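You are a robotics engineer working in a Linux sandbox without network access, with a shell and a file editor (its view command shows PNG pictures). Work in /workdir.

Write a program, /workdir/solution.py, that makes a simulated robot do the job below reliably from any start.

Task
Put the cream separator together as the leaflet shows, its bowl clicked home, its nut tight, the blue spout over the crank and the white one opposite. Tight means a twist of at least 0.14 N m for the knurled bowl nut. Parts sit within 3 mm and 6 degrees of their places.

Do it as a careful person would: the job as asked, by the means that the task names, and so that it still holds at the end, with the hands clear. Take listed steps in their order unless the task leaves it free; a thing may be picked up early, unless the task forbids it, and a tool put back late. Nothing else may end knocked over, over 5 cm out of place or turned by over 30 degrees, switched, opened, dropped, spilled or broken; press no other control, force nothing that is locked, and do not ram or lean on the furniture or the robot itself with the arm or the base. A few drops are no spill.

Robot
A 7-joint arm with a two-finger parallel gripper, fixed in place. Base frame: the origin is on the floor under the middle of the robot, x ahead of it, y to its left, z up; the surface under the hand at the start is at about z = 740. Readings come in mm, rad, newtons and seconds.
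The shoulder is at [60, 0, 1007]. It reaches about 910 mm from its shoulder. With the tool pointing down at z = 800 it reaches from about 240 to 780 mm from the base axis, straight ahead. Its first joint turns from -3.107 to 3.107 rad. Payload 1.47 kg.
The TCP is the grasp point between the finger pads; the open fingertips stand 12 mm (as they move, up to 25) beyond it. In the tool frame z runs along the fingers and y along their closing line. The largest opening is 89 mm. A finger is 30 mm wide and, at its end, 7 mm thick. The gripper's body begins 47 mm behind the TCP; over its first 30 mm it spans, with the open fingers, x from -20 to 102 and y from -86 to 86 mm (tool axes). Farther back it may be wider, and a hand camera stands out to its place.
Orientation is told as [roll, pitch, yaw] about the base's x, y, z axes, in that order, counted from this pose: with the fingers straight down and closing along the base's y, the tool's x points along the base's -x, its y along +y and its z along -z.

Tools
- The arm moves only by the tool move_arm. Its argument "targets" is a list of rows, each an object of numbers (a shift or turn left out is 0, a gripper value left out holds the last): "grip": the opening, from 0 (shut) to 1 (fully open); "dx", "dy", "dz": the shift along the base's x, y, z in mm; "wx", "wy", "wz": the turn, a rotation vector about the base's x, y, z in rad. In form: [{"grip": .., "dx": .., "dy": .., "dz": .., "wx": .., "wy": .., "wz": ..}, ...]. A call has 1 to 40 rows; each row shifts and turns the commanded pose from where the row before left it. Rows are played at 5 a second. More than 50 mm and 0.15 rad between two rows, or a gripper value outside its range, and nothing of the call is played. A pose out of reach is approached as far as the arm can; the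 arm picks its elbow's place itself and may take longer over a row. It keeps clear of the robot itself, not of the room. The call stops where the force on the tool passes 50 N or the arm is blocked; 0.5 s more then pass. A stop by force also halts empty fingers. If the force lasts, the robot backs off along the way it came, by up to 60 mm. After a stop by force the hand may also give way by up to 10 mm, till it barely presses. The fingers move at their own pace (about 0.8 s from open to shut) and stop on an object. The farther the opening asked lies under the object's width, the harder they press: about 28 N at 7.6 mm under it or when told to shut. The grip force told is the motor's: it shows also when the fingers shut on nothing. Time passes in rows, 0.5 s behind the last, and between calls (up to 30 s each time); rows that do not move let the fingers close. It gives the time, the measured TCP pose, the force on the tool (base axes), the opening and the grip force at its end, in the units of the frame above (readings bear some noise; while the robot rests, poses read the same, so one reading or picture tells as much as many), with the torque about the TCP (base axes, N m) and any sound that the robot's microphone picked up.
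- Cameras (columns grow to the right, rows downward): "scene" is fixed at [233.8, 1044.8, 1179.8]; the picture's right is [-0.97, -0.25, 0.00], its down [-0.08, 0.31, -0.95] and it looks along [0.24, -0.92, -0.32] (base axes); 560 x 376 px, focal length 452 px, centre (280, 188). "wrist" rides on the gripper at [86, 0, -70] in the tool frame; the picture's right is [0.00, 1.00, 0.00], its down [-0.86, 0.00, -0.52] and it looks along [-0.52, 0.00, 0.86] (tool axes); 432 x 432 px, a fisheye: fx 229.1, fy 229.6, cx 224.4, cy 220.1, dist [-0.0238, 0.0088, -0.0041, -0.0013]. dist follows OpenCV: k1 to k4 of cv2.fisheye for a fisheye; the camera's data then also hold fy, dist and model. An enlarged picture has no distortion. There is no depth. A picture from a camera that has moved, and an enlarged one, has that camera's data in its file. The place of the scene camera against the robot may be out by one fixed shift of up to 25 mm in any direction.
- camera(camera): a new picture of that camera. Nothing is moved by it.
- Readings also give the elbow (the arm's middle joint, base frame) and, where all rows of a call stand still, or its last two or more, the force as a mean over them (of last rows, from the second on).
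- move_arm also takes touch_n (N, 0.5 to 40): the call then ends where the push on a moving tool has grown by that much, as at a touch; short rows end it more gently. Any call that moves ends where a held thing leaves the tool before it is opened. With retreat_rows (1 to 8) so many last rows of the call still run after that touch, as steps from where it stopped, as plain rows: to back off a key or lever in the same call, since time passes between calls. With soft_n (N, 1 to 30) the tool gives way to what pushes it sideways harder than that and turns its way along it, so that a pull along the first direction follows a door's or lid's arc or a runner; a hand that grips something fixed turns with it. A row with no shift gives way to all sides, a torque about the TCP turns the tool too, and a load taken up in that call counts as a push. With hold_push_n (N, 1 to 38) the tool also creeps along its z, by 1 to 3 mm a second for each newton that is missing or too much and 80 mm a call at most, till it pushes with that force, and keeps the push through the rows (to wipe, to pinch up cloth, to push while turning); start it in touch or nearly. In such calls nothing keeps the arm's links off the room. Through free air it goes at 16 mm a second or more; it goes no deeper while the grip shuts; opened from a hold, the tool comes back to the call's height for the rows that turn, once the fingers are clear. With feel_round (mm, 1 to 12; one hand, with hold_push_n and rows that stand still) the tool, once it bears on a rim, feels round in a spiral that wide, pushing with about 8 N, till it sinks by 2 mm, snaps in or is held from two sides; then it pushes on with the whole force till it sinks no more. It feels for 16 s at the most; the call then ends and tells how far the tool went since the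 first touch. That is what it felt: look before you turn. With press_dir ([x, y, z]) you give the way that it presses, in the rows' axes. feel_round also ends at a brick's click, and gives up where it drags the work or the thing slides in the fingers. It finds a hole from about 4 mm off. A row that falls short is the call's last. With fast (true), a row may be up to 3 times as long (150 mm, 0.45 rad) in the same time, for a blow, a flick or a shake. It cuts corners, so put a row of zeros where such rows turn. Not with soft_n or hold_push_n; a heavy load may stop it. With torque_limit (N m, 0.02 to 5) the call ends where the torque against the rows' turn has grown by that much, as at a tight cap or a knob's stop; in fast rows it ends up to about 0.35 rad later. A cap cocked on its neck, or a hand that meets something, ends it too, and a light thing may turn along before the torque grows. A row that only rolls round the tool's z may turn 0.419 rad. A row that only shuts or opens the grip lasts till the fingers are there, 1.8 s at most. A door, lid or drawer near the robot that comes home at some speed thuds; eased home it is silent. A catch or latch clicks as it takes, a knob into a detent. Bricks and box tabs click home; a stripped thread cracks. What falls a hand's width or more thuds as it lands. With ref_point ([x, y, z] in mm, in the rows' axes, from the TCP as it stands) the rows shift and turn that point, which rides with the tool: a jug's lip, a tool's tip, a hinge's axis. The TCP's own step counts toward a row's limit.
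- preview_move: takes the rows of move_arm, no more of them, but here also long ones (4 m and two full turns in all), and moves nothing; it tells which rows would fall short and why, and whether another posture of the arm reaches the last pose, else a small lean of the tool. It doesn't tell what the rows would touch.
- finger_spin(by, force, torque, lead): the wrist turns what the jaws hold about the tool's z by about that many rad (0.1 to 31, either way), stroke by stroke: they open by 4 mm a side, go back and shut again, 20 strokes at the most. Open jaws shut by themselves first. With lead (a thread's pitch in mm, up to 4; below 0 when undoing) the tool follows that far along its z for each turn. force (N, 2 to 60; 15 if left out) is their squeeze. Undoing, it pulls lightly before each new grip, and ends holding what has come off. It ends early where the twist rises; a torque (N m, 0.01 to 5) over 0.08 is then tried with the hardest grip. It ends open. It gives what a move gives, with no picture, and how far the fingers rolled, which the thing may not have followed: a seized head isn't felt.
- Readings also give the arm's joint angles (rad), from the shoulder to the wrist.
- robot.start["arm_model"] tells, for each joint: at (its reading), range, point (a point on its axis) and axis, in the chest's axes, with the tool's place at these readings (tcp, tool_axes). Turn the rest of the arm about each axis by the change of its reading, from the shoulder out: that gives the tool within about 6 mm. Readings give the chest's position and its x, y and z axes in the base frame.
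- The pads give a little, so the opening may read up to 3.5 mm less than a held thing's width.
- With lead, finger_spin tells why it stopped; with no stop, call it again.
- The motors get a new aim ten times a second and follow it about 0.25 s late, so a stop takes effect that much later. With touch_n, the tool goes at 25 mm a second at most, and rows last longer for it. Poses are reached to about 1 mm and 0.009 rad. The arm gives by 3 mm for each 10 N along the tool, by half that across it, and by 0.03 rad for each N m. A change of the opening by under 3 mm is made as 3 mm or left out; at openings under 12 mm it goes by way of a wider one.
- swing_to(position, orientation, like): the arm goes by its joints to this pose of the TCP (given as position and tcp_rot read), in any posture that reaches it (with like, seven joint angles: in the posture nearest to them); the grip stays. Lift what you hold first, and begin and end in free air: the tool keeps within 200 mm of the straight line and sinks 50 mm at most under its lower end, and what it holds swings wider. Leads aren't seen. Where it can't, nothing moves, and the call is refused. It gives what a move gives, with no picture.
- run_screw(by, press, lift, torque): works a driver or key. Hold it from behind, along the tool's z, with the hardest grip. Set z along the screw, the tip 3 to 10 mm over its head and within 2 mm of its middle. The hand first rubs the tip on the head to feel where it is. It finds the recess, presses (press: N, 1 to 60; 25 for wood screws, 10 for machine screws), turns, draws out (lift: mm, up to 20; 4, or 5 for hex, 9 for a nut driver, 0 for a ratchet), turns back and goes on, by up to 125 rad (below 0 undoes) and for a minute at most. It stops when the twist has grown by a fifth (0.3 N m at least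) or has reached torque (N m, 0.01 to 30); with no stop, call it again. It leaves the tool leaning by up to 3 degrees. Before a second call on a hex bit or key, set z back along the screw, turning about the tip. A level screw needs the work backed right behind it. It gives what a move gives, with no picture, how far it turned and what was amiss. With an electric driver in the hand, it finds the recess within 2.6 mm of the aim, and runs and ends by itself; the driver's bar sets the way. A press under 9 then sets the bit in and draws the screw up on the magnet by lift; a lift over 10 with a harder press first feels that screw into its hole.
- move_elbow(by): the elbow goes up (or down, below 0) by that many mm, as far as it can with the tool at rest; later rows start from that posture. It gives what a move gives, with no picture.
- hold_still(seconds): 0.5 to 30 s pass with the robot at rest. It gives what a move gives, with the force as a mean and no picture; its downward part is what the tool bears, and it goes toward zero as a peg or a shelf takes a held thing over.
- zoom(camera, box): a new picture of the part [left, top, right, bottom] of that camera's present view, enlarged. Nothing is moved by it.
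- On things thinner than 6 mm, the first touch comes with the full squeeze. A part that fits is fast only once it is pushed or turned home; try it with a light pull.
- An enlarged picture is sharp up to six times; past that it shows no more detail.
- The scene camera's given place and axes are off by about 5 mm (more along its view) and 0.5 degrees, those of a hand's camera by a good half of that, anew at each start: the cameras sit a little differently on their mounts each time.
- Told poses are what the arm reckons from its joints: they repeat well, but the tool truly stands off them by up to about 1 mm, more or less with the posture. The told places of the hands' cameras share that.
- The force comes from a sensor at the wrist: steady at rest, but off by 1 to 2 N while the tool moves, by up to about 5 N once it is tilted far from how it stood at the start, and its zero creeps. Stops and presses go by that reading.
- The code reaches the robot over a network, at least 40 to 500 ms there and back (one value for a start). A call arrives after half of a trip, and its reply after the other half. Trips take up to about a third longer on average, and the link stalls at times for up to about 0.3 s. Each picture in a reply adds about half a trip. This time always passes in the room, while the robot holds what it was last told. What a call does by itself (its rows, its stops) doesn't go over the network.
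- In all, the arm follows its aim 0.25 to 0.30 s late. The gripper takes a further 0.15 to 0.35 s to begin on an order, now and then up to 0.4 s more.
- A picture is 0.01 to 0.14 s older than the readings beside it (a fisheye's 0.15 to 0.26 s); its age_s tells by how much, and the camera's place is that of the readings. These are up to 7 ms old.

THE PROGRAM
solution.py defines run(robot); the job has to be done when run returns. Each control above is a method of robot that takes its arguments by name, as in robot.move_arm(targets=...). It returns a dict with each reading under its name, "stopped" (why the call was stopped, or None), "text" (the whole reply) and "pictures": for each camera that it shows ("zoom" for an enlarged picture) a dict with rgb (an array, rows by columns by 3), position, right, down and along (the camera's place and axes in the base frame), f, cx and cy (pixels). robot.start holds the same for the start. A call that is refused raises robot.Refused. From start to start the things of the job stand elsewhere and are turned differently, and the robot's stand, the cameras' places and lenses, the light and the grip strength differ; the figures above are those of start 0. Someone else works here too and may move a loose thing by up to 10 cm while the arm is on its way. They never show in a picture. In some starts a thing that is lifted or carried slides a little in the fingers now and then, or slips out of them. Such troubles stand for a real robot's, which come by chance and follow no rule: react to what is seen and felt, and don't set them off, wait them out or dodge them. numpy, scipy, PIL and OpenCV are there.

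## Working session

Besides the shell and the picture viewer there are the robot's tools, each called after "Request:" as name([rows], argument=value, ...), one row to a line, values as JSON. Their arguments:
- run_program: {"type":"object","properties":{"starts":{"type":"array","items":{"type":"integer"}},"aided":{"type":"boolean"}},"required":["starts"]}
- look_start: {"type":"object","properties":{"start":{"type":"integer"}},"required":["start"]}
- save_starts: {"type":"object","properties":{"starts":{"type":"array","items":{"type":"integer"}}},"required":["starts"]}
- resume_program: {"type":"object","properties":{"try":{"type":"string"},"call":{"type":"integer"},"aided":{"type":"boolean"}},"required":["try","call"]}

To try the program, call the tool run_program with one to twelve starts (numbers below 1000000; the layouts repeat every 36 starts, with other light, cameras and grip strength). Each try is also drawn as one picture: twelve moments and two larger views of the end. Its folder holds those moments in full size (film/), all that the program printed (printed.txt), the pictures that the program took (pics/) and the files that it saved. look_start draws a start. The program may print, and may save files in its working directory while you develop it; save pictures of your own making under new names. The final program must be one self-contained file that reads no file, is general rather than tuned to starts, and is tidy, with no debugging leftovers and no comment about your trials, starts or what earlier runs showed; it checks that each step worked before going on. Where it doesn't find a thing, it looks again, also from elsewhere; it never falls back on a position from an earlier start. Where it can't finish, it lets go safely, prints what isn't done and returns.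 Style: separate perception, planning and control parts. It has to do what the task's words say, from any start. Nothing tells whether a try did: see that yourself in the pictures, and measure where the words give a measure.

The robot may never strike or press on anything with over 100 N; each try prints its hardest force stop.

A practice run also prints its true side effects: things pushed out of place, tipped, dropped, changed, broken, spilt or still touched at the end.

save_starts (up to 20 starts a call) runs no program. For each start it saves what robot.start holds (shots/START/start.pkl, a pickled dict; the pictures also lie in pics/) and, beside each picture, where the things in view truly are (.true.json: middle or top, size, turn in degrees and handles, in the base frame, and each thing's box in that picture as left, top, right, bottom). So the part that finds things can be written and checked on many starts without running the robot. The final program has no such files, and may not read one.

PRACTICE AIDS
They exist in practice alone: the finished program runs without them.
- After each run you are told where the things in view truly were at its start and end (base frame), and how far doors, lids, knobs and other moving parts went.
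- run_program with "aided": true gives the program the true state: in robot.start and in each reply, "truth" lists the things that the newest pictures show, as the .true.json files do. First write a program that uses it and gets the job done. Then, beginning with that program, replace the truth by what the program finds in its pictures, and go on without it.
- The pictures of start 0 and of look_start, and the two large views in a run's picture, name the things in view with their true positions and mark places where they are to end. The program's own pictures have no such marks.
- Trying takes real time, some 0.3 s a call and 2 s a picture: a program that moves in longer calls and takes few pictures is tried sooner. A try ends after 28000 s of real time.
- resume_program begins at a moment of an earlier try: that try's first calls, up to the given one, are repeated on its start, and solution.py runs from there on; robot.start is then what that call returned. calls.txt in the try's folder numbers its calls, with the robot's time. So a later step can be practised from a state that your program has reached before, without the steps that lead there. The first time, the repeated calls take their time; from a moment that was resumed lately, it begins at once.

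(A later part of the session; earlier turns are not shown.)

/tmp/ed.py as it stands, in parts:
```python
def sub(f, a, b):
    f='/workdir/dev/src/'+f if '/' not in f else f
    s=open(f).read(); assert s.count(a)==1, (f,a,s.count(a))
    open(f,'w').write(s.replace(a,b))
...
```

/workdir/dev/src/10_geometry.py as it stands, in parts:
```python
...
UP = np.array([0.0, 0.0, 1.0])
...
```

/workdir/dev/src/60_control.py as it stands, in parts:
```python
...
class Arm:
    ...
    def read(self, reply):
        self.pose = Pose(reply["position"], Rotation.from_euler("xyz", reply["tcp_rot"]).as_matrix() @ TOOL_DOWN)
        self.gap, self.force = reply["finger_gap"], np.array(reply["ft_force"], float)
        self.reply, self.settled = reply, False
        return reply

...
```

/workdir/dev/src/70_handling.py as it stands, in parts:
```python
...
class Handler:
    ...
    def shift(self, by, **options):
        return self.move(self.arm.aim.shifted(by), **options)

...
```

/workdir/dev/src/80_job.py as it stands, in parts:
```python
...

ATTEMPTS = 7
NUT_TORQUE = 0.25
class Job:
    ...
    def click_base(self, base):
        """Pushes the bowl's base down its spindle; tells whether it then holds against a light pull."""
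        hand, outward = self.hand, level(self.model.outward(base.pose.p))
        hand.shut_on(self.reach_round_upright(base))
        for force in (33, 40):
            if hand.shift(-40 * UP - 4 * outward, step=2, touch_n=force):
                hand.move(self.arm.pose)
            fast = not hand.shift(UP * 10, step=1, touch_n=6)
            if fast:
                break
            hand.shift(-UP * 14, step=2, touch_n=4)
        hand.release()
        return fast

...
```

```bash
cd /workdir; cat dev/wrap.py dev/full.py dev/stress.py dev/build.py dev/tr.sh
```

```text
# ---------------------------------------------------------------- dev wrapper
import pickle, base64, zlib, traceback
np.set_printoptions(precision=2, suppress=True, linewidth=200)
LOG = []
TRACE = []
_print = print
def print(*a):
    TRACE.append(' '.join(str(v) for v in a))
TAG = ['']
FAULT = dict(job=None, left=None, plan=lambda kind: None)
_shut_on = Handler.shut_on
def _shut(self, thing):
    _shut_on(self, thing); FAULT['left'] = FAULT['plan'](thing.kind) if apart(thing.pose.p, self.scene.machine.p) > 30 else None
Handler.shut_on = _shut
class Traced:
    def __init__(s, robot, n0=0):
        s._r = robot; s.start = robot.start; s.Refused = robot.Refused; s.n = n0
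    def __getattr__(s, name):
        f = getattr(s._r, name)
        def call(**kw):
            s.n += 1
            fire = False
            if name == 'move_arm' and FAULT['job'] and FAULT['job'].hand and FAULT['job'].hand.held and FAULT['left'] is not None:
                rows = kw['targets']
                for k, row in enumerate(rows):
                    FAULT['left'] -= np.linalg.norm([row.get(c, 0) for c in ('dx', 'dy', 'dz')])
                    if FAULT['left'] < 0:
                        g = (FAULT['job'].arm.gap + 9) / 88.8
                        kw = dict(targets=rows[:k] + [dict(r_, grip=g) for r_ in rows[k:k + 2]] + [dict(dz=0.0)] * 2); fire = True; FAULT['left'] = None
                        break
            r = f(**kw)
            if fire:
                s.n += 1; r = dict(f(targets=[dict(grip=0.0), dict(dz=0.0)]), stopped='the held thing left the tool')
                print('! INJECTED', FAULT['job'].hand.held.kind, r['position'])
            if name in ('zoom', 'camera'):
                return r
            if 'position' in r:
                o = {k: (np.round(v, 2).tolist() if not isinstance(v, bool) else v) for k, v in kw.items() if k not in ('targets', 'like', 'position', 'orientation')}
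                if 'targets' in kw:
                    d = np.sum([[t.get(k, 0) for k in ('dx', 'dy', 'dz')] for t in kw['targets']], 0); o['d'] = np.round(d, 1).tolist()
                    if 'grip' in kw['targets'][0]: o['g'] = round(kw['targets'][0]['grip'] * 88.8, 1)
                extra = [l for l in r['text'].split('\n') if not any(l.startswith(k) for k in ('time', 'position', 'tcp_rot', 'ft_force', 'torque:', 'finger_gap', 'grasp_force', 'joint', 'elbow', 'chest'))]
                print(' #%d' % s.n, name[:5], o, 't%.0f' % r['time'], r['position'], 'F', r['ft_force'], 'T', r['torque'], 'gap', r['finger_gap'], r['grasp_force'], ' | '.join(extra).replace("the force on the tool changed by as much as was asked; the commanded pose now lies on the row's line, as far along as the tool got", 'TOUCH')[:400])
            return r
        return call
_zoom = Eye.zoom
def _logged(self, middle, half):
    p = _zoom(self, middle, half)
    LOG.append(dict(n=self.robot.n, tag=TAG[0], jpg=cv2.imencode('.jpg', p.rgb, [cv2.IMWRITE_JPEG_QUALITY, 97, cv2.IMWRITE_JPEG_SAMPLING_FACTOR, cv2.IMWRITE_JPEG_SAMPLING_FACTOR_444])[1], f=p.f, centre=p.centre, told=(p.told.p, p.told.R), tool=(self.arm.pose.p, self.arm.pose.R), gap=p.gap))
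    p.entry = LOG[-1]
    print(' #%d picture %d' % (self.robot.n, len(LOG) - 1))
    return p
Eye.zoom = _logged
def desc(p): return '%s tilt %.1f yaw %.1f' % (p.p, math.degrees(p.tilt), math.degrees(bearing(p.R[:, 0])))
def _note(pics, kind, pose, share, was):
    for p in pics:
        if hasattr(p, 'entry'): p.entry['items'] = [(('M' if kind in MARKED else 'S', kind), pose.p, pose.R, share, was.p, was.R)]
_locate, _lheld, _lmach, _lring, _rib, _survey, _plan_grasp, _calibrate = locate, locate_held, locate_on_machine, locate_tipped_ring, rib_bearing, survey, plan_grasp, calibrate
def locate(thing, pictures):
    r = _locate(thing, pictures); _note(pictures, r.kind, r.pose, r.score, thing.pose)
    print('SEE', r.kind, desc(r.pose), 'moved', r.pose.p - thing.pose.p, 'share %.2f' % r.score); return r
def locate_tipped_ring(thing, pictures):
    r = _lring(thing, pictures); _note(pictures, r.kind, r.pose, r.score, thing.pose)
    print('TIPPED', desc(r.pose), 'moved', r.pose.p - thing.pose.p, 'share %.2f' % r.score); return r
def locate_held(held, picture):
    r = _lheld(held, picture); _note([picture], r.kind, picture.tool @ r.pose, r.score, picture.tool @ held.pose)
    d, w = r.pose.p - held.pose.p, turn_vector(r.pose.R @ held.pose.R.T) * 57.3
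    print('! SLID' if (np.linalg.norm(d) > 2.5 or np.linalg.norm(w) > 3) else 'HELD', r.kind, 'd', d, 'w', w, 'share %.2f' % r.score, 'world', desc(picture.tool @ r.pose)); return r
def locate_on_machine(kind, seat, pictures):
    r = _lmach(kind, seat, pictures); _note(pictures, kind, r.pose, r.score, seat)
    print('ON' if is_home(r, seat) and is_clear(r) else '! OFF', kind, desc(seat.inverse() @ r.pose), 'share %.2f' % r.score); return r
def rib_bearing(ring, picture):
    r = _rib(ring, picture); print('RIB %.0f' % math.degrees(r)); return r
def survey(pictures, ground, wanted, *a):
    r = _survey(pictures, ground, wanted, *a)
    print('SURVEY', dict(wanted), '->', '; '.join('%s %s t%.0f %.2f' % (t.kind, np.round(t.pose.p - [0, 0, 740]).astype(int), math.degrees(t.pose.tilt), t.score) for t in r)); return r
def plan_grasp(model, thing, *a):
    r = _plan_grasp(model, thing, *a); print('GRASP', thing.kind, r and 'heading %.2f (out %.2f) tip %.2f side %d' % (r.heading, model.outward(thing.pose.p), r.tip, r.side)); return r
def calibrate(rig, *a):
    r = _calibrate(rig, *a); print('CALIBRATED', r[0].p, '%.2f' % r[1], rig.seat.p, turn_vector(rig.seat.R) * 1000); return r
_recover = Job.recover
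def _rec(self, kind, seat, lost):
    print('! LOST', kind, lost.place, [f.name for f in traceback.extract_tb(lost.__traceback__)][1:], 'call', self.arm.robot.n); return _recover(self, kind, seat, lost)
Job.recover = _rec
def full(job, stop=None):
    if job.scene is None:
        job.get_ready(); checkpoint(job, 'ready')
        if job.scene.missing(): print('! missing', dict(job.scene.missing()))
    for k, kind in list(enumerate(ORDER))[len(job.scene.mounted):stop]:
        TAG[0] = kind; print('=====', k, kind); job.mount(kind); checkpoint(job, str(k))
    if stop is None: job.stand_clear()
    print('! done')
def freeze(o):
    if isinstance(o, Pose): return ('Pose', o.p, o.R)
    if isinstance(o, Thing): return ('Thing', [freeze(v) for v in o])
    if isinstance(o, (Block, Ground, Rig, Scene)): return ('Obj', type(o).__name__, {k: freeze(v) for k, v in o.__dict__.items() if k != 'places'})
    if o is STAND: return ('STAND',)
    if isinstance(o, list): return ('list', [freeze(v) for v in o])
    if isinstance(o, tuple): return ('tuple', [freeze(v) for v in o])
    return ('raw', o)
def thaw(t):
    if t[0] == 'Pose': return Pose(t[1], t[2])
    if t[0] == 'Thing': return Thing(*[thaw(v) for v in t[1]])
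    if t[0] == 'Obj':
        o = object.__new__(globals()[t[1]]); o.__dict__.update({k: thaw(v) for k, v in t[2].items()})
        if t[1] == 'Scene':
            o.__dict__.setdefault('mistakes', []); o.ground.__dict__.setdefault('edge', o.machine.p[0] - 250)
            if 'pegs' not in o.__dict__:
                board, at = o.ground.rack = o.rack
                o.pegs = [Pose([*v.pose.p[:2], TABLE_Z]) for v in o.loose if v.kind in ('disc', 'top disc', 'plug') and abs(v.pose.p[2] - TABLE_Z - REST_HEIGHT[v.kind]) < 3]
                o.stand = o.stand and o.stand[1]
        if t[1] == 'Ground':
            o.__dict__.setdefault('inland', np.full((500, 290), 99, np.float32)); o.__dict__.setdefault('rack', None)
            x, y = np.meshgrid(*(o.CORNER[k] + o.STEP * np.arange(n) for k, n in enumerate((290, 500)))); o.places = np.dstack([x, y, np.full(x.shape, TABLE_Z)])
        return o
    if t[0] == 'STAND': return STAND
    if t[0] == 'list': return [thaw(v) for v in t[1]]
    if t[0] == 'tuple': return tuple(thaw(v) for v in t[1])
    return t[1]
STATES = {}
def checkpoint(job, name):
    job.arm.read(job.arm.robot.hold_still(seconds=0.5))
    st = {k: freeze(v) for k, v in job.__dict__.items() if k not in ('arm', 'eye', 'model', 'hand')}
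    STATES[name] = zlib.compress(pickle.dumps(dict(job=st, rig=freeze(job.eye.rig), aim=freeze(job.arm.aim), n=job.arm.robot.n, start0=START0)))
    print('== checkpoint', name, 'call', job.arm.robot.n)
def make_job(robot):
    global START0
    if RESUME is None:
        w = robot.start['pictures']['wrist']
        START0 = {'arm_model': robot.start['arm_model'], 'chest position': robot.start['chest position'], 'pictures': {'wrist': {**{k: w[k] for k in ('f', 'fy', 'cx', 'cy', 'dist')}, 'rgb': np.zeros((432, 432, 3), np.uint8)}}}
        return Job(Traced(robot))
    st = pickle.loads(zlib.decompress(base64.b64decode(RESUME))); START0 = st['start0']
    t = Traced(robot, st['n']); t.start = {**robot.start, **START0}
    job = Job(t)
    job.__dict__.update({k: thaw(v) for k, v in st['job'].items()}); job.eye.rig = thaw(st['rig']); job.arm.aim = thaw(st['aim'])
    job.hand = Handler(job.arm, job.eye, job.scene)
    return job
def run(robot):
    job = FAULT['job'] = make_job(robot)
    try:
        experiment(job)
    except Exception:
        print(traceback.format_exc()); print('! FAILED', TAG[0], traceback.format_exc().strip().split('\n')[-1], 'call', job.arm.robot.n)
    open('trace.txt', 'w').write('\n'.join(TRACE) + '\n')
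    _print('\n'.join(l[:200] for l in TRACE if l.startswith('!')))
    pickle.dump(dict(log=LOG, states=STATES, rig=freeze(job.eye.rig)), open('log.pkl', 'wb'))
def experiment(job): full(job)
def experiment(job):
    rng = np.random.default_rng(int(job.arm.pose.p[0] * 10) + 1)
    FAULT['plan'] = lambda kind: rng.uniform(15, 330) if rng.random() < 0.4 else None
    full(job)
"""build.py final | build.py dev exp.py [run checkpoint]"""
import sys,glob,pickle,base64,zlib
src=''.join(open(f).read() for f in sorted(glob.glob('/workdir/dev/src/*.py')))
if sys.argv[1]=='dev':
    res=None
    if len(sys.argv)>3:
        z=pickle.load(open(f'/workdir/runs/{sys.argv[3]}/log.pkl','rb'))['states'][sys.argv[4]]
        res=base64.b64encode(z).decode(); print('resume at call',pickle.loads(zlib.decompress(z))['n'])
    src+=open('/workdir/dev/wrap.py').read()+f'\nRESUME={res!r}\n'+open(sys.argv[2]).read()
compile(src,'solution.py','exec')
open('/workdir/solution.py','w').write(src)
#!/bin/bash
# tr.sh run section [width]: compact trace of a section (regex on the ===== line)
cat /workdir/runs/$1*/trace.txt | awk -v pat="$2" 'BEGIN{on=(pat=="start")} /^=====/{on=($0 ~ pat)} on' | sed -e "s/ mean force: \[[^]]*\]//" -e "s/ T \[[^]]*\]//" -e "s/'//g" -e 's/move_ //' -e 's/ tilt 0.0 yaw 0.0//' -e 's/stopped in row [0-9]*: //' | awk '/picture [0-9]+$/{printf "p%s ",$3; next}{print}' | sed -e "s/|\? *stops so far.*//" | cut -c1-${3:-200}
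```

```bash
cd /workdir; for r in 050_start3 050_start2 050_start0 041_start1; do echo == $r; dev/tr.sh $r '0 base' 220 | tail -14; done
```

```text
== 050_start3
 #58 {d: [0.8, -0.1, 113.0]} t128 [631.0, -100.5, 1023.1] F [0.1, 0.2, 0.2] gap 32.6 0.0 
p22 ON base [0.35 0.34 0.55] tilt 0.1 yaw 0.0 share 0.83
 #60 swing {} t130 [630.1, -99.6, 1028.2] F [0.0, -0.1, -0.1] gap 32.6 0.0 
 #61 {d: [0.0, 0.0, 0.0], g: 39.8} t131 [630.1, -99.7, 1028.3] F [0.1, 0.1, 0.1] gap 39.7 0.0
 #62 {d: [0.0, 0.0, -43.0]} t132 [629.6, -99.9, 985.8] F [-0.1, 0.0, 0.1] gap 40.0 0.0 
 #63 {touch_n: 4, d: [0.0, 0.0, -75.0]} t136 [630.3, -100.0, 910.1] F [0.0, 0.0, -0.1] gap 39.7 0.1 
 #64 {d: [0.0, 0.0, 0.0], g: 0.0} t138 [630.2, -100.0, 910.4] F [0.0, -0.2, 0.2] gap 17.3 27.8
 #65 {touch_n: 33, d: [-3.9, 0.7, -40.0]} t142 [630.4, -100.1, 907.9] F [-2.7, -0.2, 1.3] gap 17.3 28.1 heard: snap 
 #66 {touch_n: 6, d: [0.0, 0.0, 10.0]} t144 [630.4, -100.1, 907.9] F [-2.9, -0.7, 0.1] gap 17.3 28.3
 #67 {d: [0.0, 0.0, 0.0], g: 33.2} t145 [630.7, -100.1, 908.4] F [-0.1, -0.1, 0.2] gap 32.6 0.1 
 #68 {d: [-1.1, 0.7, 113.0]} t147 [629.4, -99.5, 1020.8] F [0.4, -0.1, -0.2] gap 32.6 0.0
p23 ON base [0.07 0.41 0.76] share 0.85
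 #70 hold_ {seconds: 0.5} t149 [629.6, -99.5, 1021.2] F [0.1, -0.2, 0.0] gap 32.6 0.1 
== checkpoint 0 call 70
== 050_start2
 #61 {d: [0.0, 0.2, 113.0]} t122 [579.4, -0.2, 1022.2] F [-0.1, 0.1, -0.3] gap 32.8 0.0 
p23 ON base [-0.14 -0.17  0.04] tilt 0.1 yaw 0.0 share 0.86
 #63 swing {} t124 [580.1, 0.6, 1027.8] F [0.2, 0.1, 0.1] gap 33.1 0.1 
 #64 {d: [0.0, 0.0, 0.0], g: 39.8} t125 [580.2, 0.5, 1027.7] F [0.1, 0.1, 0.1] gap 40.0 0.1
 #65 {d: [0.0, 0.0, -43.0]} t126 [580.4, 0.2, 985.2] F [0.4, -0.1, 0.4] gap 40.0 0.1 
 #66 {touch_n: 4, d: [0.0, 0.0, -75.0]} t130 [579.7, -0.5, 909.2] F [0.1, 0.1, 0.2] gap 40.0 0.1 
 #67 {d: [0.0, 0.0, 0.0], g: 0.0} t132 [580.8, 0.1, 909.6] F [0.2, -0.3, 0.5] gap 17.7 27.7
 #68 {touch_n: 33, d: [-4.0, -0.0, -40.0]} t135 [581.1, -0.3, 908.1] F [-0.3, -0.2, 1.1] gap 17.7 28.0 heard: snap | TOUCH
 #69 {touch_n: 6, d: [0.0, 0.0, 10.0]} t137 [581.1, -0.4, 908.1] F [0.2, -0.3, 0.5] gap 17.7 27.6 TOUCH
 #70 {d: [0.0, 0.0, 0.0], g: 33.2} t138 [580.2, 0.6, 908.2] F [0.2, -0.1, 0.1] gap 32.8 0.1
 #71 {d: [-0.3, 0.2, 113.0]} t140 [579.3, 0.3, 1021.2] F [0.0, -0.2, -0.3] gap 32.8 0.1 
p24 ON base [0.06 0.15 0.62] tilt 0.1 yaw 0.0 share 0.86
 #73 hold_ {seconds: 0.5} t142 [579.5, 0.4, 1021.4] F [0.0, 0.0, -0.1] gap 32.8 0.0
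== checkpoint 0 call 73
== 050_start0
 #79 {d: [0.1, 0.2, 113.0]} t174 [529.8, 0.9, 1021.9] F [-0.1, 0.0, -0.6] gap 33.1 0.1 
p28 ON base [ 0.03  0.41 -0.45] tilt 0.0 yaw -0.0 share 0.89
 #81 swing {} t177 [529.8, 1.0, 1027.6] F [0.1, 0.0, -0.3] gap 33.1 0.0 
 #82 {d: [0.0, 0.0, 0.0], g: 39.8} t178 [530.3, 0.1, 1027.6] F [0.0, 0.0, -0.2] gap 40.0 0.1
 #83 {d: [0.0, 0.0, -43.0]} t180 [530.2, 0.8, 984.6] F [-0.5, 0.1, -0.2] gap 40.0 0.0 
 #84 {touch_n: 4, d: [0.0, 0.0, -75.0]} t184 [530.4, 0.8, 909.2] F [-0.3, 0.0, -0.2] gap 40.0 0.0 
 #85 {d: [0.0, 0.0, 0.0], g: 0.0} t186 [530.5, 0.8, 909.5] F [-0.1, 0.0, 0.0] gap 17.7 28.3
 #86 {touch_n: 33, d: [-4.0, -0.0, -40.0]} t189 [530.0, 0.5, 908.3] F [0.3, 0.0, -0.1] gap 17.7 28.1 heard: snap | TOUCH
 #87 {touch_n: 6, d: [0.0, 0.0, 10.0]} t191 [530.0, 0.5, 908.3] F [-0.8, 0.0, -0.1] gap 17.7 27.7 TOUCH
 #88 {d: [0.0, 0.0, 0.0], g: 33.2} t193 [530.0, 0.6, 908.3] F [0.0, 0.0, -0.2] gap 33.1 0.1
 #89 {d: [0.0, 0.2, 113.0]} t194 [530.0, 0.4, 1021.8] F [-0.2, 0.2, -0.5] gap 33.1 0.1 
p29 ON base [0.03 0.14 0.31] share 0.89
 #91 hold_ {seconds: 0.5} t197 [530.3, 0.7, 1021.6] F [0.0, 0.0, -0.2] gap 33.1 0.1
== checkpoint 0 call 91
== 041_start1
 #58 {d: [-0.4, -0.8, 113.0]} t98 [528.4, -51.1, 1022.2] F [0.2, -0.1, -0.1] gap 33.3 0.0 
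p22 ON base [ 0.21  0.05 -0.43] tilt 0.1 yaw -0.0 share 0.87
 #60 swing {} t100 [530.5, -50.0, 1026.7] F [0.0, -0.1, 0.2] gap 33.3 0.1 
 #61 {d: [0.0, 0.0, 0.0], g: 39.8} t102 [530.6, -50.0, 1026.9] F [0.0, -0.2, 0.4] gap 40.0 0.2
 #62 {d: [0.0, 0.0, -43.0]} t103 [529.5, -49.8, 983.8] F [-0.2, 0.2, 0.2] gap 40.0 0.0 
 #63 {touch_n: 4, d: [0.0, 0.0, -75.0]} t106 [530.2, -49.7, 909.2] F [-0.1, -0.1, 0.1] gap 40.0 0.1 
 #64 {d: [0.0, 0.0, 0.0], g: 0.0} t108 [530.1, -49.7, 909.1] F [-0.2, -0.6, 0.2] gap 17.9 28.1
 #65 {touch_n: 33, d: [-4.0, 0.4, -40.0]} t111 [529.6, -49.8, 907.9] F [-3.5, -1.2, 1.8] gap 17.9 27.6 heard: snap | TOUCH
 #66 {touch_n: 6, d: [0.0, 0.0, 10.0]} t113 [529.6, -49.8, 907.9] F [-2.2, -1.1, 0.5] gap 17.9 28.0 TOUCH
 #67 {d: [0.0, 0.0, 0.0], g: 33.2} t114 [529.6, -49.8, 907.9] F [0.3, -0.6, 0.3] gap 33.3 0.0
 #68 {d: [-0.8, 0.1, 113.0]} t115 [529.2, -49.6, 1021.3] F [-0.3, -0.1, 0.3] gap 33.3 0.1 
p23 ON base [ 0.13 -0.26  0.08] tilt 0.1 yaw -0.0 share 0.88
 #70 hold_ {seconds: 0.5} t117 [529.1, -49.7, 1021.1] F [-0.2, 0.4, 0.1] gap 33.3 0.1
== checkpoint 0 call 70
```

```bash
cd /workdir; grep -h -n "touch_n': 33\|touch_n': 40" runs/0*/trace.txt | cut -c1-420 | tail -20; grep -l "stops so far" runs/*/trace.txt; cat runs/050_start3/calls.txt | sed -n 63,67p | cut -c1-400
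```

```text
3: #52 move_ {'touch_n': 33, 'd': [-3.0, -0.0, -28.0]} t106 [531.5, 0.6, 907.9] F [2.1, 0.6, -0.9] T [0.03, -0.05, 0.02] gap 17.7 28.3 heard: snap | stopped in row 15: TOUCH
81: #68 move_ {'touch_n': 33, 'd': [-4.0, 0.4, -40.0]} t105 [530.2, -50.3, 907.8] F [-0.2, 0.0, 0.8] T [-0.04, 0.01, 0.0] gap 17.9 27.6 heard: snap | stopped in row 13: TOUCH
81: #68 move_ {'touch_n': 33, 'd': [-4.0, 0.0, -40.0]} t118 [580.7, -0.2, 907.8] F [-0.9, 0.0, 0.7] T [0.02, -0.02, -0.02] gap 17.7 27.6 heard: snap | stopped in row 13: TOUCH
81: #68 move_ {'touch_n': 33, 'd': [-3.9, 0.7, -40.0]} t124 [630.2, -100.3, 907.8] F [-0.3, -0.1, 2.8] T [-0.03, 0.0, -0.01] gap 17.3 28.1 heard: snap | stopped in row 15: TOUCH
81: #68 move_ {'touch_n': 33, 'd': [-4.0, 0.4, -40.0]} t112 [579.9, -50.0, 908.3] F [-0.7, -0.4, 0.6] T [-0.01, 0.05, 0.0] gap 17.9 27.4 heard: snap | stopped in row 12: TOUCH
93: #77 move_ {'touch_n': 33, 'd': [-4.0, 0.4, -40.0]} t148 [580.4, -50.2, 907.9] F [-0.3, -0.2, 0.8] T [-0.11, -0.04, -0.02] gap 17.5 27.7 heard: snap | stopped in row 14: TOUCH
77: #65 move_ {'touch_n': 33, 'd': [-4.0, 0.4, -40.0]} t111 [529.6, -49.8, 907.9] F [-3.5, -1.2, 1.8] T [0.03, 0.06, 0.0] gap 17.9 27.6 heard: snap | stopped in row 12: TOUCH
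74: #63 move_ {'touch_n': 33, 'd': [-4.0, -0.4, -40.0]} t113 [531.2, 49.5, 907.5] F [0.2, 0.6, 0.0] T [0.01, 0.05, -0.02] gap 17.7 28.2 heard: snap | stopped in row 13: TOUCH
74: #63 move_ {'touch_n': 33, 'd': [-3.9, -0.8, -40.0]} t108 [529.4, 100.8, 908.0] F [-1.0, -0.4, 0.7] T [-0.04, 0.03, 0.0] gap 17.5 27.9 heard: snap | stopped in row 12: TOUCH
104: #85 move_ {'touch_n': 33, 'd': [-4.0, -0.4, -40.0]} t156 [530.5, 49.9, 907.7] F [-0.5, -0.5, 0.2] T [0.05, 0.02, 0.01] gap 18.1 28.4 heard: snap | stopped in row 13: TOUCH
77: #65 move_ {'touch_n': 33, 'd': [-3.9, -0.8, -40.0]} t133 [530.1, 100.3, 907.9] F [-0.6, -0.6, 1.2] T [0.02, 0.17, 0.01] gap 18.1 28.2 heard: snap | stopped in row 11: TOUCH
105: #86 move_ {'touch_n': 33, 'd': [-4.0, -0.0, -40.0]} t189 [530.0, 0.5, 908.3] F [0.3, 0.0, -0.1] T [0.01, -0.02, -0.04] gap 17.7 28.1 heard: snap | stopped in row 12: TOUCH
81: #68 move_ {'touch_n': 33, 'd': [-4.0, -0.0, -40.0]} t135 [581.1, -0.3, 908.1] F [-0.3, -0.2, 1.1] T [-0.04, -0.02, -0.05] gap 17.7 28.0 heard: snap | stopped in row 13: TOUCH
77: #65 move_ {'touch_n': 33, 'd': [-3.9, 0.7, -40.0]} t142 [630.4, -100.1, 907.9] F [-2.7, -0.2, 1.3] T [-0.07, 0.06, 0.02] gap 17.3 28.1 heard: snap | stops so far: 1, the hardest at 50 N | stopped in row 13: the force on the tool passed its limit at 50 N (the readings are from after the stop); the commanded pose is now the measured one
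77: #65 move_ {'touch_n': 33, 'd': [-3.9, -0.8, -40.0]} t140 [530.0, 100.3, 908.3] F [0.1, -0.3, 0.2] T [0.01, 0.07, 0.0] gap 18.1 27.7 heard: snap | stopped in row 11: TOUCH
runs/042_start7/trace.txt
runs/050_start3/trace.txt
63 136.3 s move_arm
64 138.2 s move_arm
65 141.5 s move_arm
66 143.7 s move_arm
67 145.3 s move_arm
```

```bash
cd /workdir; cat dev/ed.py; python3 - <<'E'
exec(open('/workdir/dev/ed.py').read())
sub('80_job','''        for force in (33, 40):
            if hand.shift(-40 * UP - 4 * outward, step=2, touch_n=force):''','''        for force in (31, 38):
            if hand.shift(-39 * UP - 4 * outward, step=1, touch_n=force):''')
sub('80_job','ATTEMPTS = 7','ATTEMPTS = 9')
E
python3 dev/build.py dev dev/full.py; cp -r dev/src /tmp/src_bak_052
```

```text
def sub(f, a, b):
    f='/workdir/dev/src/'+f if '/' not in f else f
    s=open(f).read(); assert s.count(a)==1, (f,a,s.count(a))
    open(f,'w').write(s.replace(a,b))
def between(f,a,b,new):
    f='/workdir/dev/src/'+f if '/' not in f else f
    s=open(f).read(); i=s.index(a); j=s.index(b,i) if b else len(s)
    open(f,'w').write(s[:i]+new+s[j:])Traceback (most recent call last):
  File "<stdin>", line 2, in <module>
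  File "<string>", line 3, in sub
FileNotFoundError: [Errno 2] No such file or directory: '/workdir/dev/src/80_job'
```

```bash
cd /workdir; python3 - <<'E'
exec(open('/workdir/dev/ed.py').read())
sub('80_job.py','''        for force in (33, 40):
            if hand.shift(-40 * UP - 4 * outward, step=2, touch_n=force):''','''        for force in (31, 38):
            if hand.shift(-39 * UP - 4 * outward, step=1, touch_n=force):''')
sub('80_job.py','ATTEMPTS = 7','ATTEMPTS = 9')
E
python3 dev/build.py dev dev/full.py; rm -rf /tmp/src_bak_052; cp -r dev/src /tmp/src_bak_052
```

```text
(no output)
```

Request:
run_program(starts=[0,2,3,9,10,11])

```text
start 0: the program ran to its end; ended at 423 s after 220 calls; force stops 0; side effects: none; picture: runs/052_start0/film.png
truly, at the start (base frame, mm): bowl ring middle [382.0, 241.0, 753.0], turned -85.0 degrees; disc carrier middle [695.0, 445.0, 762.0], turned 166.0 degrees; separator disc middle [489.0, 449.0, 771.0], turned -92.0 degrees; separator disc middle [487.0, 379.0, 771.0], turned -92.0 degrees; separator disc middle [484.0, 309.0, 771.0], turned -92.0 degrees; separator disc middle [481.0, 239.0, 771.0], turned -92.0 degrees; separator disc middle [573.0, 446.0, 771.0], turned -92.0 degrees; separator disc middle [570.0, 376.0, 771.0], turned -92.0 degrees; separator disc middle [568.0, 306.0, 771.0], turned -92.0 degrees; top disc middle [565.0, 236.0, 777.0], turned -92.0 degrees; bowl hood middle [363.0, 513.0, 768.0], turned -34.0 degrees; skim milk spout middle [480.0, -233.0, 764.0], turned 102.0 degrees; cream spout middle [425.0, -469.0, 756.0], turned 175.0 degrees; float chamber middle [663.0, -139.0, 763.0], turned -8.0 degrees; milk float middle [378.0, 12.0, 750.0], turned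 79.0 degrees; milk tank middle [714.0, -445.0, 784.0], turned 153.0 degrees
truly, at the end (base frame, mm): bowl ring middle [391.0, 216.0, 751.0], turned -85.0 degrees; disc carrier middle [695.0, 445.0, 762.0], turned 166.0 degrees; separator disc middle [489.0, 449.0, 771.0], turned -92.0 degrees; separator disc middle [487.0, 379.0, 771.0], turned -92.0 degrees; separator disc middle [484.0, 309.0, 771.0], turned -92.0 degrees; separator disc middle [481.0, 239.0, 771.0], turned -92.0 degrees; separator disc middle [573.0, 446.0, 771.0], turned -92.0 degrees; separator disc middle [570.0, 376.0, 771.0], turned -92.0 degrees; separator disc middle [568.0, 306.0, 771.0], turned -92.0 degrees; top disc middle [565.0, 236.0, 777.0], turned -92.0 degrees; bowl hood middle [363.0, 513.0, 768.0], turned -34.0 degrees; skim milk spout middle [480.0, -233.0, 764.0], turned 102.0 degrees; cream spout middle [425.0, -469.0, 756.0], turned 175.0 degrees; float chamber middle [663.0, -139.0, 763.0], turned -8.0 degrees; milk float middle [378.0, 12.0, 750.0], turned 79.0 degrees; milk tank middle [714.0, -445.0, 784.0], turned 153.0 degrees
! SLID ring d [-0.79 -1.67 -0.89] w [ 4.21  0.29 -0.13] share 0.97 world [381.46 257.05 810.88] tilt 12.4 yaw 0.5
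! LOST ring [384.1 224.  851.6] ['set_on', 'lay_ring', 'bring_over', 'travel', 'check_hold'] call 98
! LOST ring [390.31 217.19 749.94] ['set_on', 'pick_up', 'reach_round'] call 116
! LOST ring [390.33 217.3  749.82] ['set_on', 'pick_up', 'reach_round'] call 130
! LOST ring [390.42 217.14 749.97] ['set_on', 'pick_up', 'reach_round'] call 144
! LOST ring [390.6  217.08 749.94] ['set_on', 'pick_up', 'reach_round'] call 158
! LOST ring [390.4  217.22 749.6 ] ['set_on', 'pick_up', 'reach_round'] call 172
! LOST ring [390.34 217.19 749.95] ['set_on', 'pick_up', 'reach_round'] call 186
! LOST ring [390.41 217.27 749.66] ['set_on', 'pick_up', 'reach_round'] call 200
! LOST ring [390.77 217.12 749.73] ['set_on', 'pick_up', 'reach_round'] call 214
! FAILED ring <run_path>.Trouble: the ring could not be put in its place call 220

start 2: the program ran to its end; ended at 1115 s after 594 calls; force stops 0; side effects: none; picture: runs/052_start2/film.png
truly, at the start (base frame, mm): bowl ring middle [431.0, 266.0, 753.0], turned -93.0 degrees; disc carrier middle [492.0, 16.0, 768.0], turned -153.0 degrees; separator disc middle [613.0, 433.0, 771.0], turned -99.0 degrees; separator disc middle [602.0, 363.0, 771.0], turned -99.0 degrees; separator disc middle [592.0, 294.0, 771.0], turned -99.0 degrees; separator disc middle [581.0, 225.0, 771.0], turned -99.0 degrees; separator disc middle [696.0, 420.0, 771.0], turned -99.0 degrees; separator disc middle [685.0, 351.0, 771.0], turned -99.0 degrees; separator disc middle [675.0, 281.0, 771.0], turned -99.0 degrees; top disc middle [664.0, 212.0, 777.0], turned -99.0 degrees; bowl hood middle [408.0, 376.0, 768.0], turned 5.0 degrees; skim milk spout middle [455.0, -177.0, 764.0], turned 26.0 degrees; cream spout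 middle [475.0, -456.0, 756.0], turned -74.0 degrees; float chamber middle [661.0, -197.0, 763.0], turned -172.0 degrees; milk float middle [715.0, 37.0, 750.0], turned 169.0 degrees; milk tank middle [690.0, -409.0, 784.0], turned 152.0 degrees
truly, at the end (base frame, mm): skim milk spout middle [581.0, 34.0, 892.0], turned -89.0 degrees; cream spout middle [582.0, -35.0, 922.0], turned -88.0 degrees; float chamber middle [580.0, 0.0, 955.0], turned -154.0 degrees; milk tank middle [581.0, 0.0, 1015.0], turned -146.0 degrees; tap plug middle [580.0, 0.0, 1035.0], turned -84.0 degrees
! OFF nut [ 0.34 -0.4  -2.01] tilt 0.3 yaw -0.0 share 0.58
! done

start 3: the program ran to its end; ended at 1368 s after 692 calls; force stops 0; side effects: none; picture: runs/052_start3/film.png
truly, at the start (base frame, mm): bowl ring middle [497.0, 127.0, 753.0], turned -79.0 degrees; disc carrier middle [766.0, 314.0, 762.0], turned 119.0 degrees; separator disc middle [603.0, 345.0, 771.0], turned -90.0 degrees; separator disc middle [603.0, 275.0, 771.0], turned -90.0 degrees; separator disc middle [603.0, 205.0, 771.0], turned -90.0 degrees; separator disc middle [603.0, 135.0, 771.0], turned -90.0 degrees; separator disc middle [687.0, 345.0, 771.0], turned -90.0 degrees; separator disc middle [687.0, 275.0, 771.0], turned -90.0 degrees; separator disc middle [687.0, 205.0, 771.0], turned -90.0 degrees; top disc middle [687.0, 135.0, 777.0], turned -90.0 degrees; bowl hood middle [457.0, 337.0, 768.0], turned 180.0 degrees; skim milk spout middle [494.0, -168.0, 764.0], turned -79.0 degrees; cream spout middle [459.0, -516.0, 756.0], turned -96.0 degrees; float chamber middle [750.0, -261.0, 763.0], turned 3.0 degrees; milk float middle [797.0, -10.0, 750.0],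 turned -3.0 degrees; milk tank middle [650.0, -490.0, 784.0], turned -163.0 degrees
truly, at the end (base frame, mm): skim milk spout middle [632.0, -66.0, 892.0], turned -90.0 degrees; cream spout middle [634.0, -135.0, 922.0], turned -89.0 degrees; float chamber middle [634.0, -101.0, 955.0], turned 58.0 degrees; milk float middle [797.0, -10.0, 750.0], turned -3.0 degrees; milk tank middle [650.0, -490.0, 784.0], turned -163.0 degrees; tap plug middle [687.0, 65.0, 804.0], turned -90.0 degrees; disc holder middle [645.0, 205.0, 760.0], turned -90.0 degrees; ring holder middle [497.0, 132.0, 747.0], turned -80.0 degrees; leaflet middle [955.0, -176.0, 873.0], turned -91.0 degrees
! LOST nut [774.89 179.79 740.  ] ['set_on', 'pick_up', 'reach_round', 'see'] call 390
! LOST float [796.4  -10.37 740.  ] ['set_on', 'pick_up', 'reach_round'] call 522
! LOST float [796.53 -10.42 740.  ] ['set_on', 'pick_up', 'reach_round'] call 542
! LOST float [796.27 -10.48 740.  ] ['set_on', 'pick_up', 'reach_round'] call 562
! LOST float [796.45 -10.51 740.  ] ['set_on', 'pick_up', 'reach_round'] call 582
! LOST float [796.24 -10.39 740.  ] ['set_on', 'pick_up', 'reach_round'] call 602
! LOST float [796.57 -10.43 740.  ] ['set_on', 'pick_up', 'reach_round'] call 622
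! LOST float [796.46 -10.53 740.  ] ['set_on', 'pick_up', 'reach_round'] call 642
! LOST float [796.46 -10.46 740.  ] ['set_on', 'pick_up', 'reach_round'] call 662
! LOST float [796.55 -10.48 740.  ] ['set_on', 'pick_up', 'reach_round'] call 682
! FAILED float <run_path>.Trouble: the float could not be put in its place call 692

start 9: the program ran to its end; ended at 1245 s after 587 calls; force stops 0; side effects: none; picture: runs/052_start9/film.png
truly, at the start (base frame, mm): bowl ring middle [363.0, 318.0, 753.0], turned -115.0 degrees; disc carrier middle [706.0, 464.0, 762.0], turned 91.0 degrees; separator disc middle [534.0, 541.0, 771.0], turned -102.0 degrees; separator disc middle [519.0, 473.0, 771.0], turned -102.0 degrees; separator disc middle [505.0, 404.0, 771.0], turned -102.0 degrees; separator disc middle [490.0, 336.0, 771.0], turned -102.0 degrees; separator disc middle [616.0, 524.0, 771.0], turned -102.0 degrees; separator disc middle [601.0, 456.0, 771.0], turned -102.0 degrees; separator disc middle [587.0, 387.0, 771.0], turned -102.0 degrees; top disc middle [572.0, 319.0, 777.0], turned -102.0 degrees; bowl hood middle [335.0, 484.0, 768.0], turned -93.0 degrees; skim milk spout middle [419.0, -110.0, 764.0], turned -77.0 degrees; cream spout middle [433.0, -393.0, 756.0], turned 56.0 degrees; float chamber middle [595.0, -125.0, 763.0], turned -21.0 degrees; milk float middle [724.0, 367.0, 750.0], turned -171.0 degrees; milk tank middle [689.0, -372.0, 784.0], turned -94.0 degrees
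truly, at the end (base frame, mm): skim milk spout middle [528.0, 135.0, 892.0], turned -90.0 degrees; cream spout middle [530.0, 66.0, 922.0], turned -91.0 degrees; float chamber middle [531.0, 100.0, 955.0], turned 2.0 degrees; milk tank middle [530.0, 100.0, 1015.0], turned -23.0 degrees; tap plug middle [530.0, 100.0, 1035.0], turned -145.0 degrees; separator crank middle [530.0, 8.0, 774.0], turned to 0.0 degrees (shut 0.0, open 360.0)
truly, parts that move: separator crank turns from 0 (shut) to 360 (open) degrees: 0 at the start, 0 to 0 on the way, 0 at the end
! OFF white spout [ 1.21  1.3  -0.07] tilt 0.1 yaw 3.0 share 0.84
! done

start 10: the program ran to its end; ended at 1339 s after 670 calls; force stops 0; side effects: none; picture: runs/052_start10/film.png
truly, at the start (base frame, mm): bowl ring middle [474.0, 202.0, 753.0], turned -108.0 degrees; disc carrier middle [531.0, -7.0, 762.0], turned -93.0 degrees; separator disc middle [607.0, 428.0, 771.0], turned -90.0 degrees; separator disc middle [607.0, 358.0, 771.0], turned -90.0 degrees; separator disc middle [608.0, 288.0, 771.0], turned -90.0 degrees; separator disc middle [608.0, 218.0, 771.0], turned -90.0 degrees; separator disc middle [691.0, 428.0, 771.0], turned -90.0 degrees; separator disc middle [691.0, 358.0, 771.0], turned -90.0 degrees; separator disc middle [692.0, 288.0, 771.0], turned -90.0 degrees; top disc middle [692.0, 218.0, 777.0], turned -90.0 degrees; bowl hood middle [473.0, 427.0, 768.0], turned 162.0 degrees; skim milk spout middle [605.0, -268.0, 764.0], turned 5.0 degrees; cream spout middle [536.0, -463.0, 756.0], turned -178.0 degrees; float chamber middle [776.0, -110.0, 763.0], turned -75.0 degrees; milk float middle [820.0, 128.0, 750.0], turned -3.0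 degrees; milk tank middle [760.0, -526.0, 784.0], turned 100.0 degrees
truly, at the end (base frame, mm): skim milk spout middle [631.0, -15.0, 892.0], turned -91.0 degrees; cream spout middle [630.0, -85.0, 922.0], turned -90.0 degrees; float chamber middle [631.0, -50.0, 955.0], turned -28.0 degrees; milk tank middle [630.0, -50.0, 1015.0], turned 155.0 degrees; tap plug middle [630.0, -50.0, 1035.0], turned -108.0 degrees
! LOST nut [499.23 106.4  740.  ] ['set_on', 'pick_up', 'reach_round', 'see'] call 424
! SLID tank d [-6.78 -1.8  -6.59] w [ 2.16  0.15 -0.11] share 0.93 world [ 756.31 -518.25  802.91] tilt 1.9 yaw 1.4
! done

start 11: the program ran to its end; ended at 1011 s after 601 calls; force stops 0; side effects: none; picture: runs/052_start11/film.png
truly, at the start (base frame, mm): bowl ring middle [444.0, 185.0, 753.0], turned -107.0 degrees; disc carrier middle [797.0, 250.0, 762.0], turned -179.0 degrees; separator disc middle [629.0, 348.0, 771.0], turned -97.0 degrees; separator disc middle [620.0, 278.0, 771.0], turned -97.0 degrees; separator disc middle [612.0, 209.0, 771.0], turned -97.0 degrees; separator disc middle [604.0, 139.0, 771.0], turned -97.0 degrees; separator disc middle [712.0, 338.0, 771.0], turned -97.0 degrees; separator disc middle [704.0, 269.0, 771.0], turned -97.0 degrees; separator disc middle [696.0, 199.0, 771.0], turned -97.0 degrees; top disc middle [687.0, 129.0, 777.0], turned -97.0 degrees; bowl hood middle [480.0, 299.0, 768.0], turned -74.0 degrees; skim milk spout middle [448.0, -131.0, 764.0], turned -62.0 degrees; cream spout middle [450.0, -393.0, 756.0], turned -115.0 degrees; float chamber middle [661.0, -284.0, 763.0], turned -66.0 degrees; milk float middle [770.0, -75.0, 750.0], turned 9.0 degrees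; milk tank middle [678.0, -477.0, 784.0], turned -106.0 degrees
truly, at the end (base frame, mm): skim milk spout middle [631.0, -65.0, 892.0], turned -91.0 degrees; cream spout middle [630.0, -134.0, 922.0], turned -90.0 degrees; float chamber middle [630.0, -101.0, 955.0], turned -52.0 degrees; milk tank middle [630.0, -100.0, 1015.0], turned -81.0 degrees; tap plug middle [630.0, -100.0, 1035.0], turned -3.0 degrees
! SLID ring d [-0.46 -1.07 -0.91] w [ 5.3   0.61 -0.26] share 0.93 world [429.79 190.37 811.84] tilt 11.9 yaw 0.8
! SLID blue spout d [-0.16 -2.65 -0.03] w [ 0.12  0.03 -0.  ] share 0.85 world [ 467.   -360.14  799.8 ] tilt 0.3 yaw -114.4
! done
```

```bash
cd /workdir; dev/tr.sh 052_start3 '16 float' 230 | head -60
```

```text
===== 16 float
GRASP float heading 0.99 (out -0.01) tip 0.30 side 0
 #514 swing {} t1058 [680.3, -10.3, 1042.8] F [0.0, -0.9, 0.4] gap 12.2 0.1 
 #515 {d: [0.0, 0.0, 0.0], g: 29.0} t1060 [680.1, -10.3, 1042.4] F [0.1, -1.0, 0.5] gap 28.8 0.0
 #516 {d: [115.1, -1.9, -98.8]} t1062 [795.0, -12.3, 945.3] F [0.4, -0.7, 0.6] gap 28.8 0.1 
 #517 {d: [0.0, 0.0, -98.8]} t1064 [794.9, -12.8, 845.3] F [-0.1, -1.1, 0.9] gap 28.8 0.0 
p137 SEE float [796.4  -10.37 740.  ] moved [0.4  0.63 0.  ] share 0.90
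 #519 {d: [0.4, 0.6, -43.0]} t1066 [795.8, -11.7, 803.8] F [0.2, -1.0, 0.1] gap 28.8 0.0 the forearm leant on something, up to 9 N
 #520 {touch_n: 4, d: [0.0, 0.0, -22.2]} t1068 [807.0, -14.8, 808.4] F [0.2, -1.3, 0.7] gap 28.8 0.0 the forearm leant on something, up to 44 N | hardest press of base, trunk or arm so far: 44 N 
p138 SEE float [796.37 -10.4  740.  ] moved [-0.03 -0.03  0.  ] share 0.89
 #522 {d: [-11.5, 3.1, 36.1]} t1070 [793.3, -11.1, 838.1] F [-0.7, -0.8, -0.7] gap 28.8 0.0 the forearm leant on something, up to 5 N | hardest press of base, trunk or arm so far: 44 N 
! LOST float [796.4  -10.37 740.  ] [set_on, pick_up, reach_round] call 522
 #523 {d: [0.0, 0.0, 92.8]} t1072 [794.9, -11.5, 936.4] F [0.5, -1.0, 1.3] gap 28.8 0.0 hardest press of base, trunk or arm so far: 44 N 
 #524 {d: [-115.5, 1.8, 92.8]} t1074 [678.8, -9.4, 1025.9] F [0.2, -0.7, 0.6] gap 28.8 0.0 hardest press of base, trunk or arm so far: 44 N 
 #525 swing {} t1077 [676.5, -70.4, 1059.5] F [0.0, -0.4, 1.3] gap 28.8 0.0 hardest press of base, trunk or arm so far: 44 N 
 #526 {d: [0.0, 0.0, 0.0], g: 88.8} t1079 [677.0, -70.4, 1059.4] F [0.1, -0.6, 1.2] gap 89.0 0.1 | hardest press of base, trunk or arm so far: 44 N 
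 #527 {d: [9.9, -1.1, 0.0]} t1080 [686.3, -71.8, 1059.3] F [-0.3, -0.4, 1.2] gap 89.0 0.2 hardest press of base, trunk or arm so far: 44 N 
p139  #529 {d: [-9.9, 1.1, 0.0]} t1082 [676.5, -70.5, 1058.9] F [0.0, -0.5, 1.5] gap 89.0 0.1 hardest press of base, trunk or arm so far: 44 N 
 #530 swing {} t1084 [678.2, 51.4, 1060.6] F [0.1, -0.9, 1.3] gap 89.0 0.1 hardest press of base, trunk or arm so far: 44 N 
 #531 {d: [10.0, 0.9, 0.0]} t1086 [687.4, 54.2, 1059.6] F [0.0, -0.6, 1.0] gap 89.0 0.0 hardest press of base, trunk or arm so far: 44 N 
p140 SURVEY {} -> 
GRASP float heading 0.99 (out -0.01) tip 0.30 side 0
 #533 {d: [-10.0, -0.9, 0.0]} t1090 [678.0, 53.0, 1060.3] F [-0.1, -0.8, 1.2] gap 89.0 0.0 hardest press of base, trunk or arm so far: 44 N 
 #534 swing {} t1092 [679.6, -9.8, 1030.2] F [0.1, -1.0, 0.1] gap 89.0 0.0 hardest press of base, trunk or arm so far: 44 N 
 #535 {d: [0.0, 0.0, 0.0], g: 29.0} t1094 [679.5, -9.8, 1029.7] F [0.3, -1.1, 0.4] gap 29.1 0.0 | hardest press of base, trunk or arm so far: 44 N 
 #536 {d: [115.4, -1.8, -92.7]} t1096 [795.3, -11.8, 937.7] F [0.3, -0.7, 0.6] gap 29.1 0.1 hardest press of base, trunk or arm so far: 44 N 
 #537 {d: [0.0, 0.0, -92.7]} t1098 [795.5, -11.5, 845.1] F [0.3, -1.1, 0.8] gap 29.1 0.0 hardest press of base, trunk or arm so far: 44 N 
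p141 SEE float [796.53 -10.42 740.  ] moved [ 0.15 -0.03  0.  ] share 0.90
 #539 {d: [0.2, -0.0, -43.0]} t1100 [796.8, -11.8, 803.9] F [0.1, -0.9, 1.0] gap 29.1 0.0 hardest press of base, trunk or arm so far: 44 N 
 #540 {touch_n: 4, d: [0.0, 0.0, -22.2]} t1102 [808.0, -15.2, 808.6] F [-0.1, -0.6, 0.9] gap 29.1 0.1 the forearm leant on something, up to 46 N | hardest press of base, trunk or arm so far: 46 N 
p142 SEE float [796.49 -10.2  740.  ] moved [-0.03  0.23  0.  ] share 0.89
 #542 {d: [-12.4, 3.4, 35.9]} t1105 [793.7, -11.8, 840.6] F [0.1, -0.9, 0.6] gap 29.1 0.2 the forearm leant on something, up to 5 N | hardest press of base, trunk or arm so far: 46 N 
! LOST float [796.53 -10.42 740.  ] [set_on, pick_up, reach_round] call 542
 #543 {d: [0.0, 0.0, 92.8]} t1108 [794.6, -11.6, 933.1] F [0.1, -1.0, 0.7] gap 29.1 0.0 hardest press of base, trunk or arm so far: 46 N 
 #544 {d: [-115.6, 1.8, 92.8]} t1109 [678.8, -9.1, 1026.3] F [-0.2, -1.2, 1.2] gap 29.1 0.0 hardest press of base, trunk or arm so far: 46 N 
 #545 swing {} t1112 [676.2, -71.0, 1059.9] F [-0.2, -0.4, 1.2] gap 29.1 0.0 hardest press of base, trunk or arm so far: 46 N 
 #546 {d: [0.0, 0.0, 0.0], g: 88.8} t1114 [676.3, -70.9, 1059.6] F [-0.2, -0.5, 1.2] gap 89.0 0.1 | hardest press of base, trunk or arm so far: 46 N 
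 #547 {d: [9.9, -1.1, 0.0]} t1115 [686.3, -71.5, 1060.0] F [-0.2, -0.7, 1.4] gap 89.0 0.0 hardest press of base, trunk or arm so far: 46 N 
p143  #549 {d: [-9.9, 1.1, 0.0]} t1117 [675.7, -70.1, 1060.3] F [-0.1, -0.3, 1.2] gap 89.0 0.1 hardest press of base, trunk or arm so far: 46 N 
 #550 swing {} t1119 [678.0, 54.0, 1059.9] F [-0.1, -0.7, 1.5] gap 89.0 0.1 hardest press of base, trunk or arm so far: 46 N 
 #551 {d: [10.0, 0.9, 0.0]} t1120 [688.3, 54.1, 1060.4] F [-0.2, -1.0, 1.1] gap 89.0 0.1 hardest press of base, trunk or arm so far: 46 N 
p144 SURVEY {} -> 
GRASP float heading 0.99 (out -0.01) tip 0.30 side 0
 #553 {d: [-10.0, -0.9, 0.0]} t1124 [677.9, 53.7, 1059.9] F [-0.1, -0.9, 1.4] gap 89.0 0.0 hardest press of base, trunk or arm so far: 46 N 
 #554 swing {} t1126 [679.6, -10.2, 1030.9] F [0.1, -1.3, 1.1] gap 89.0 0.1 hardest press of base, trunk or arm so far: 46 N 
 #555 {d: [0.0, 0.0, 0.0], g: 29.0} t1128 [679.6, -10.2, 1030.7] F [0.1, -0.7, 0.8] gap 29.4 0.1 | hardest press of base, trunk or arm so far: 46 N 
 #556 {d: [115.6, -1.8, -92.7]} t1130 [796.2, -12.0, 937.5] F [-0.1, -1.0, 0.4] gap 29.4 0.0 hardest press of base, trunk or arm so far: 46 N 
 #557 {d: [0.0, 0.0, -92.7]} t1132 [795.1, -12.2, 845.0] F [-0.1, -0.9, 0.2] gap 29.4 0.1 hardest press of base, trunk or arm so far: 46 N 
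p145 SEE float [796.27 -10.48 740.  ] moved [-0.22 -0.29  0.  ] share 0.90
 #559 {d: [-0.2, -0.3, -43.0]} t1134 [796.5, -12.3, 804.0] F [0.1, -1.0, 0.9] gap 29.4 0.0 the forearm leant on something, up to 4 N | hardest press of base, trunk or arm so far: 46 N 
 #560 {touch_n: 4, d: [0.0, 0.0, -22.2]} t1136 [807.8, -15.0, 808.6] F [-0.1, -0.9, 0.2] gap 29.4 0.2 the forearm leant on something, up to 45 N | hardest press of base, trunk or arm so far: 46 N 
p146 SEE float [796.38 -10.15 740.  ] moved [0.11 0.33 0.  ] share 0.88
 #562 {d: [-12.4, 3.2, 35.9]} t1138 [795.1, -12.0, 843.9] F [0.6, -0.9, 1.3] gap 29.4 0.0 the forearm leant on something, up to 5 N | hardest press of base, trunk or arm so far: 46 N 
! LOST float [796.27 -10.48 740.  ] [set_on, pick_up, reach_round] call 562
 #563 {d: [0.0, 0.0, 92.8]} t1141 [794.4, -11.4, 933.4] F [0.1, -1.0, 0.6] gap 29.4 0.1 hardest press of base, trunk or arm so far: 46 N 
 #564 {d: [-115.3, 1.8, 92.8]} t1143 [679.1, -9.7, 1026.9] F [-0.1, -1.1, 0.7] gap 29.4 0.1 hardest press of base, trunk or arm so far: 46 N 
 #565 swing {} t1145 [676.3, -70.6, 1059.2] F [0.0, -0.7, 1.1] gap 29.4 0.0 hardest press of base, trunk or arm so far: 46 N 
 #566 {d: [0.0, 0.0, 0.0], g: 88.8} t1148 [676.3, -70.7, 1059.7] F [0.1, -0.7, 0.9] gap 88.3 0.1 | hardest press of base, trunk or arm so far: 46 N 
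 #567 {d: [9.9, -1.1, 0.0]} t1149 [685.7, -72.2, 1060.8] F [-0.3, -0.5, 1.4] gap 88.3 0.1 hardest press of base, trunk or arm so far: 46 N 
p147  #569 {d: [-9.9, 1.1, 0.0]} t1151 [676.4, -70.7, 1059.8] F [-0.1, -0.6, 1.1] gap 88.3 0.0 hardest press of base, trunk or arm so far: 46 N 
```

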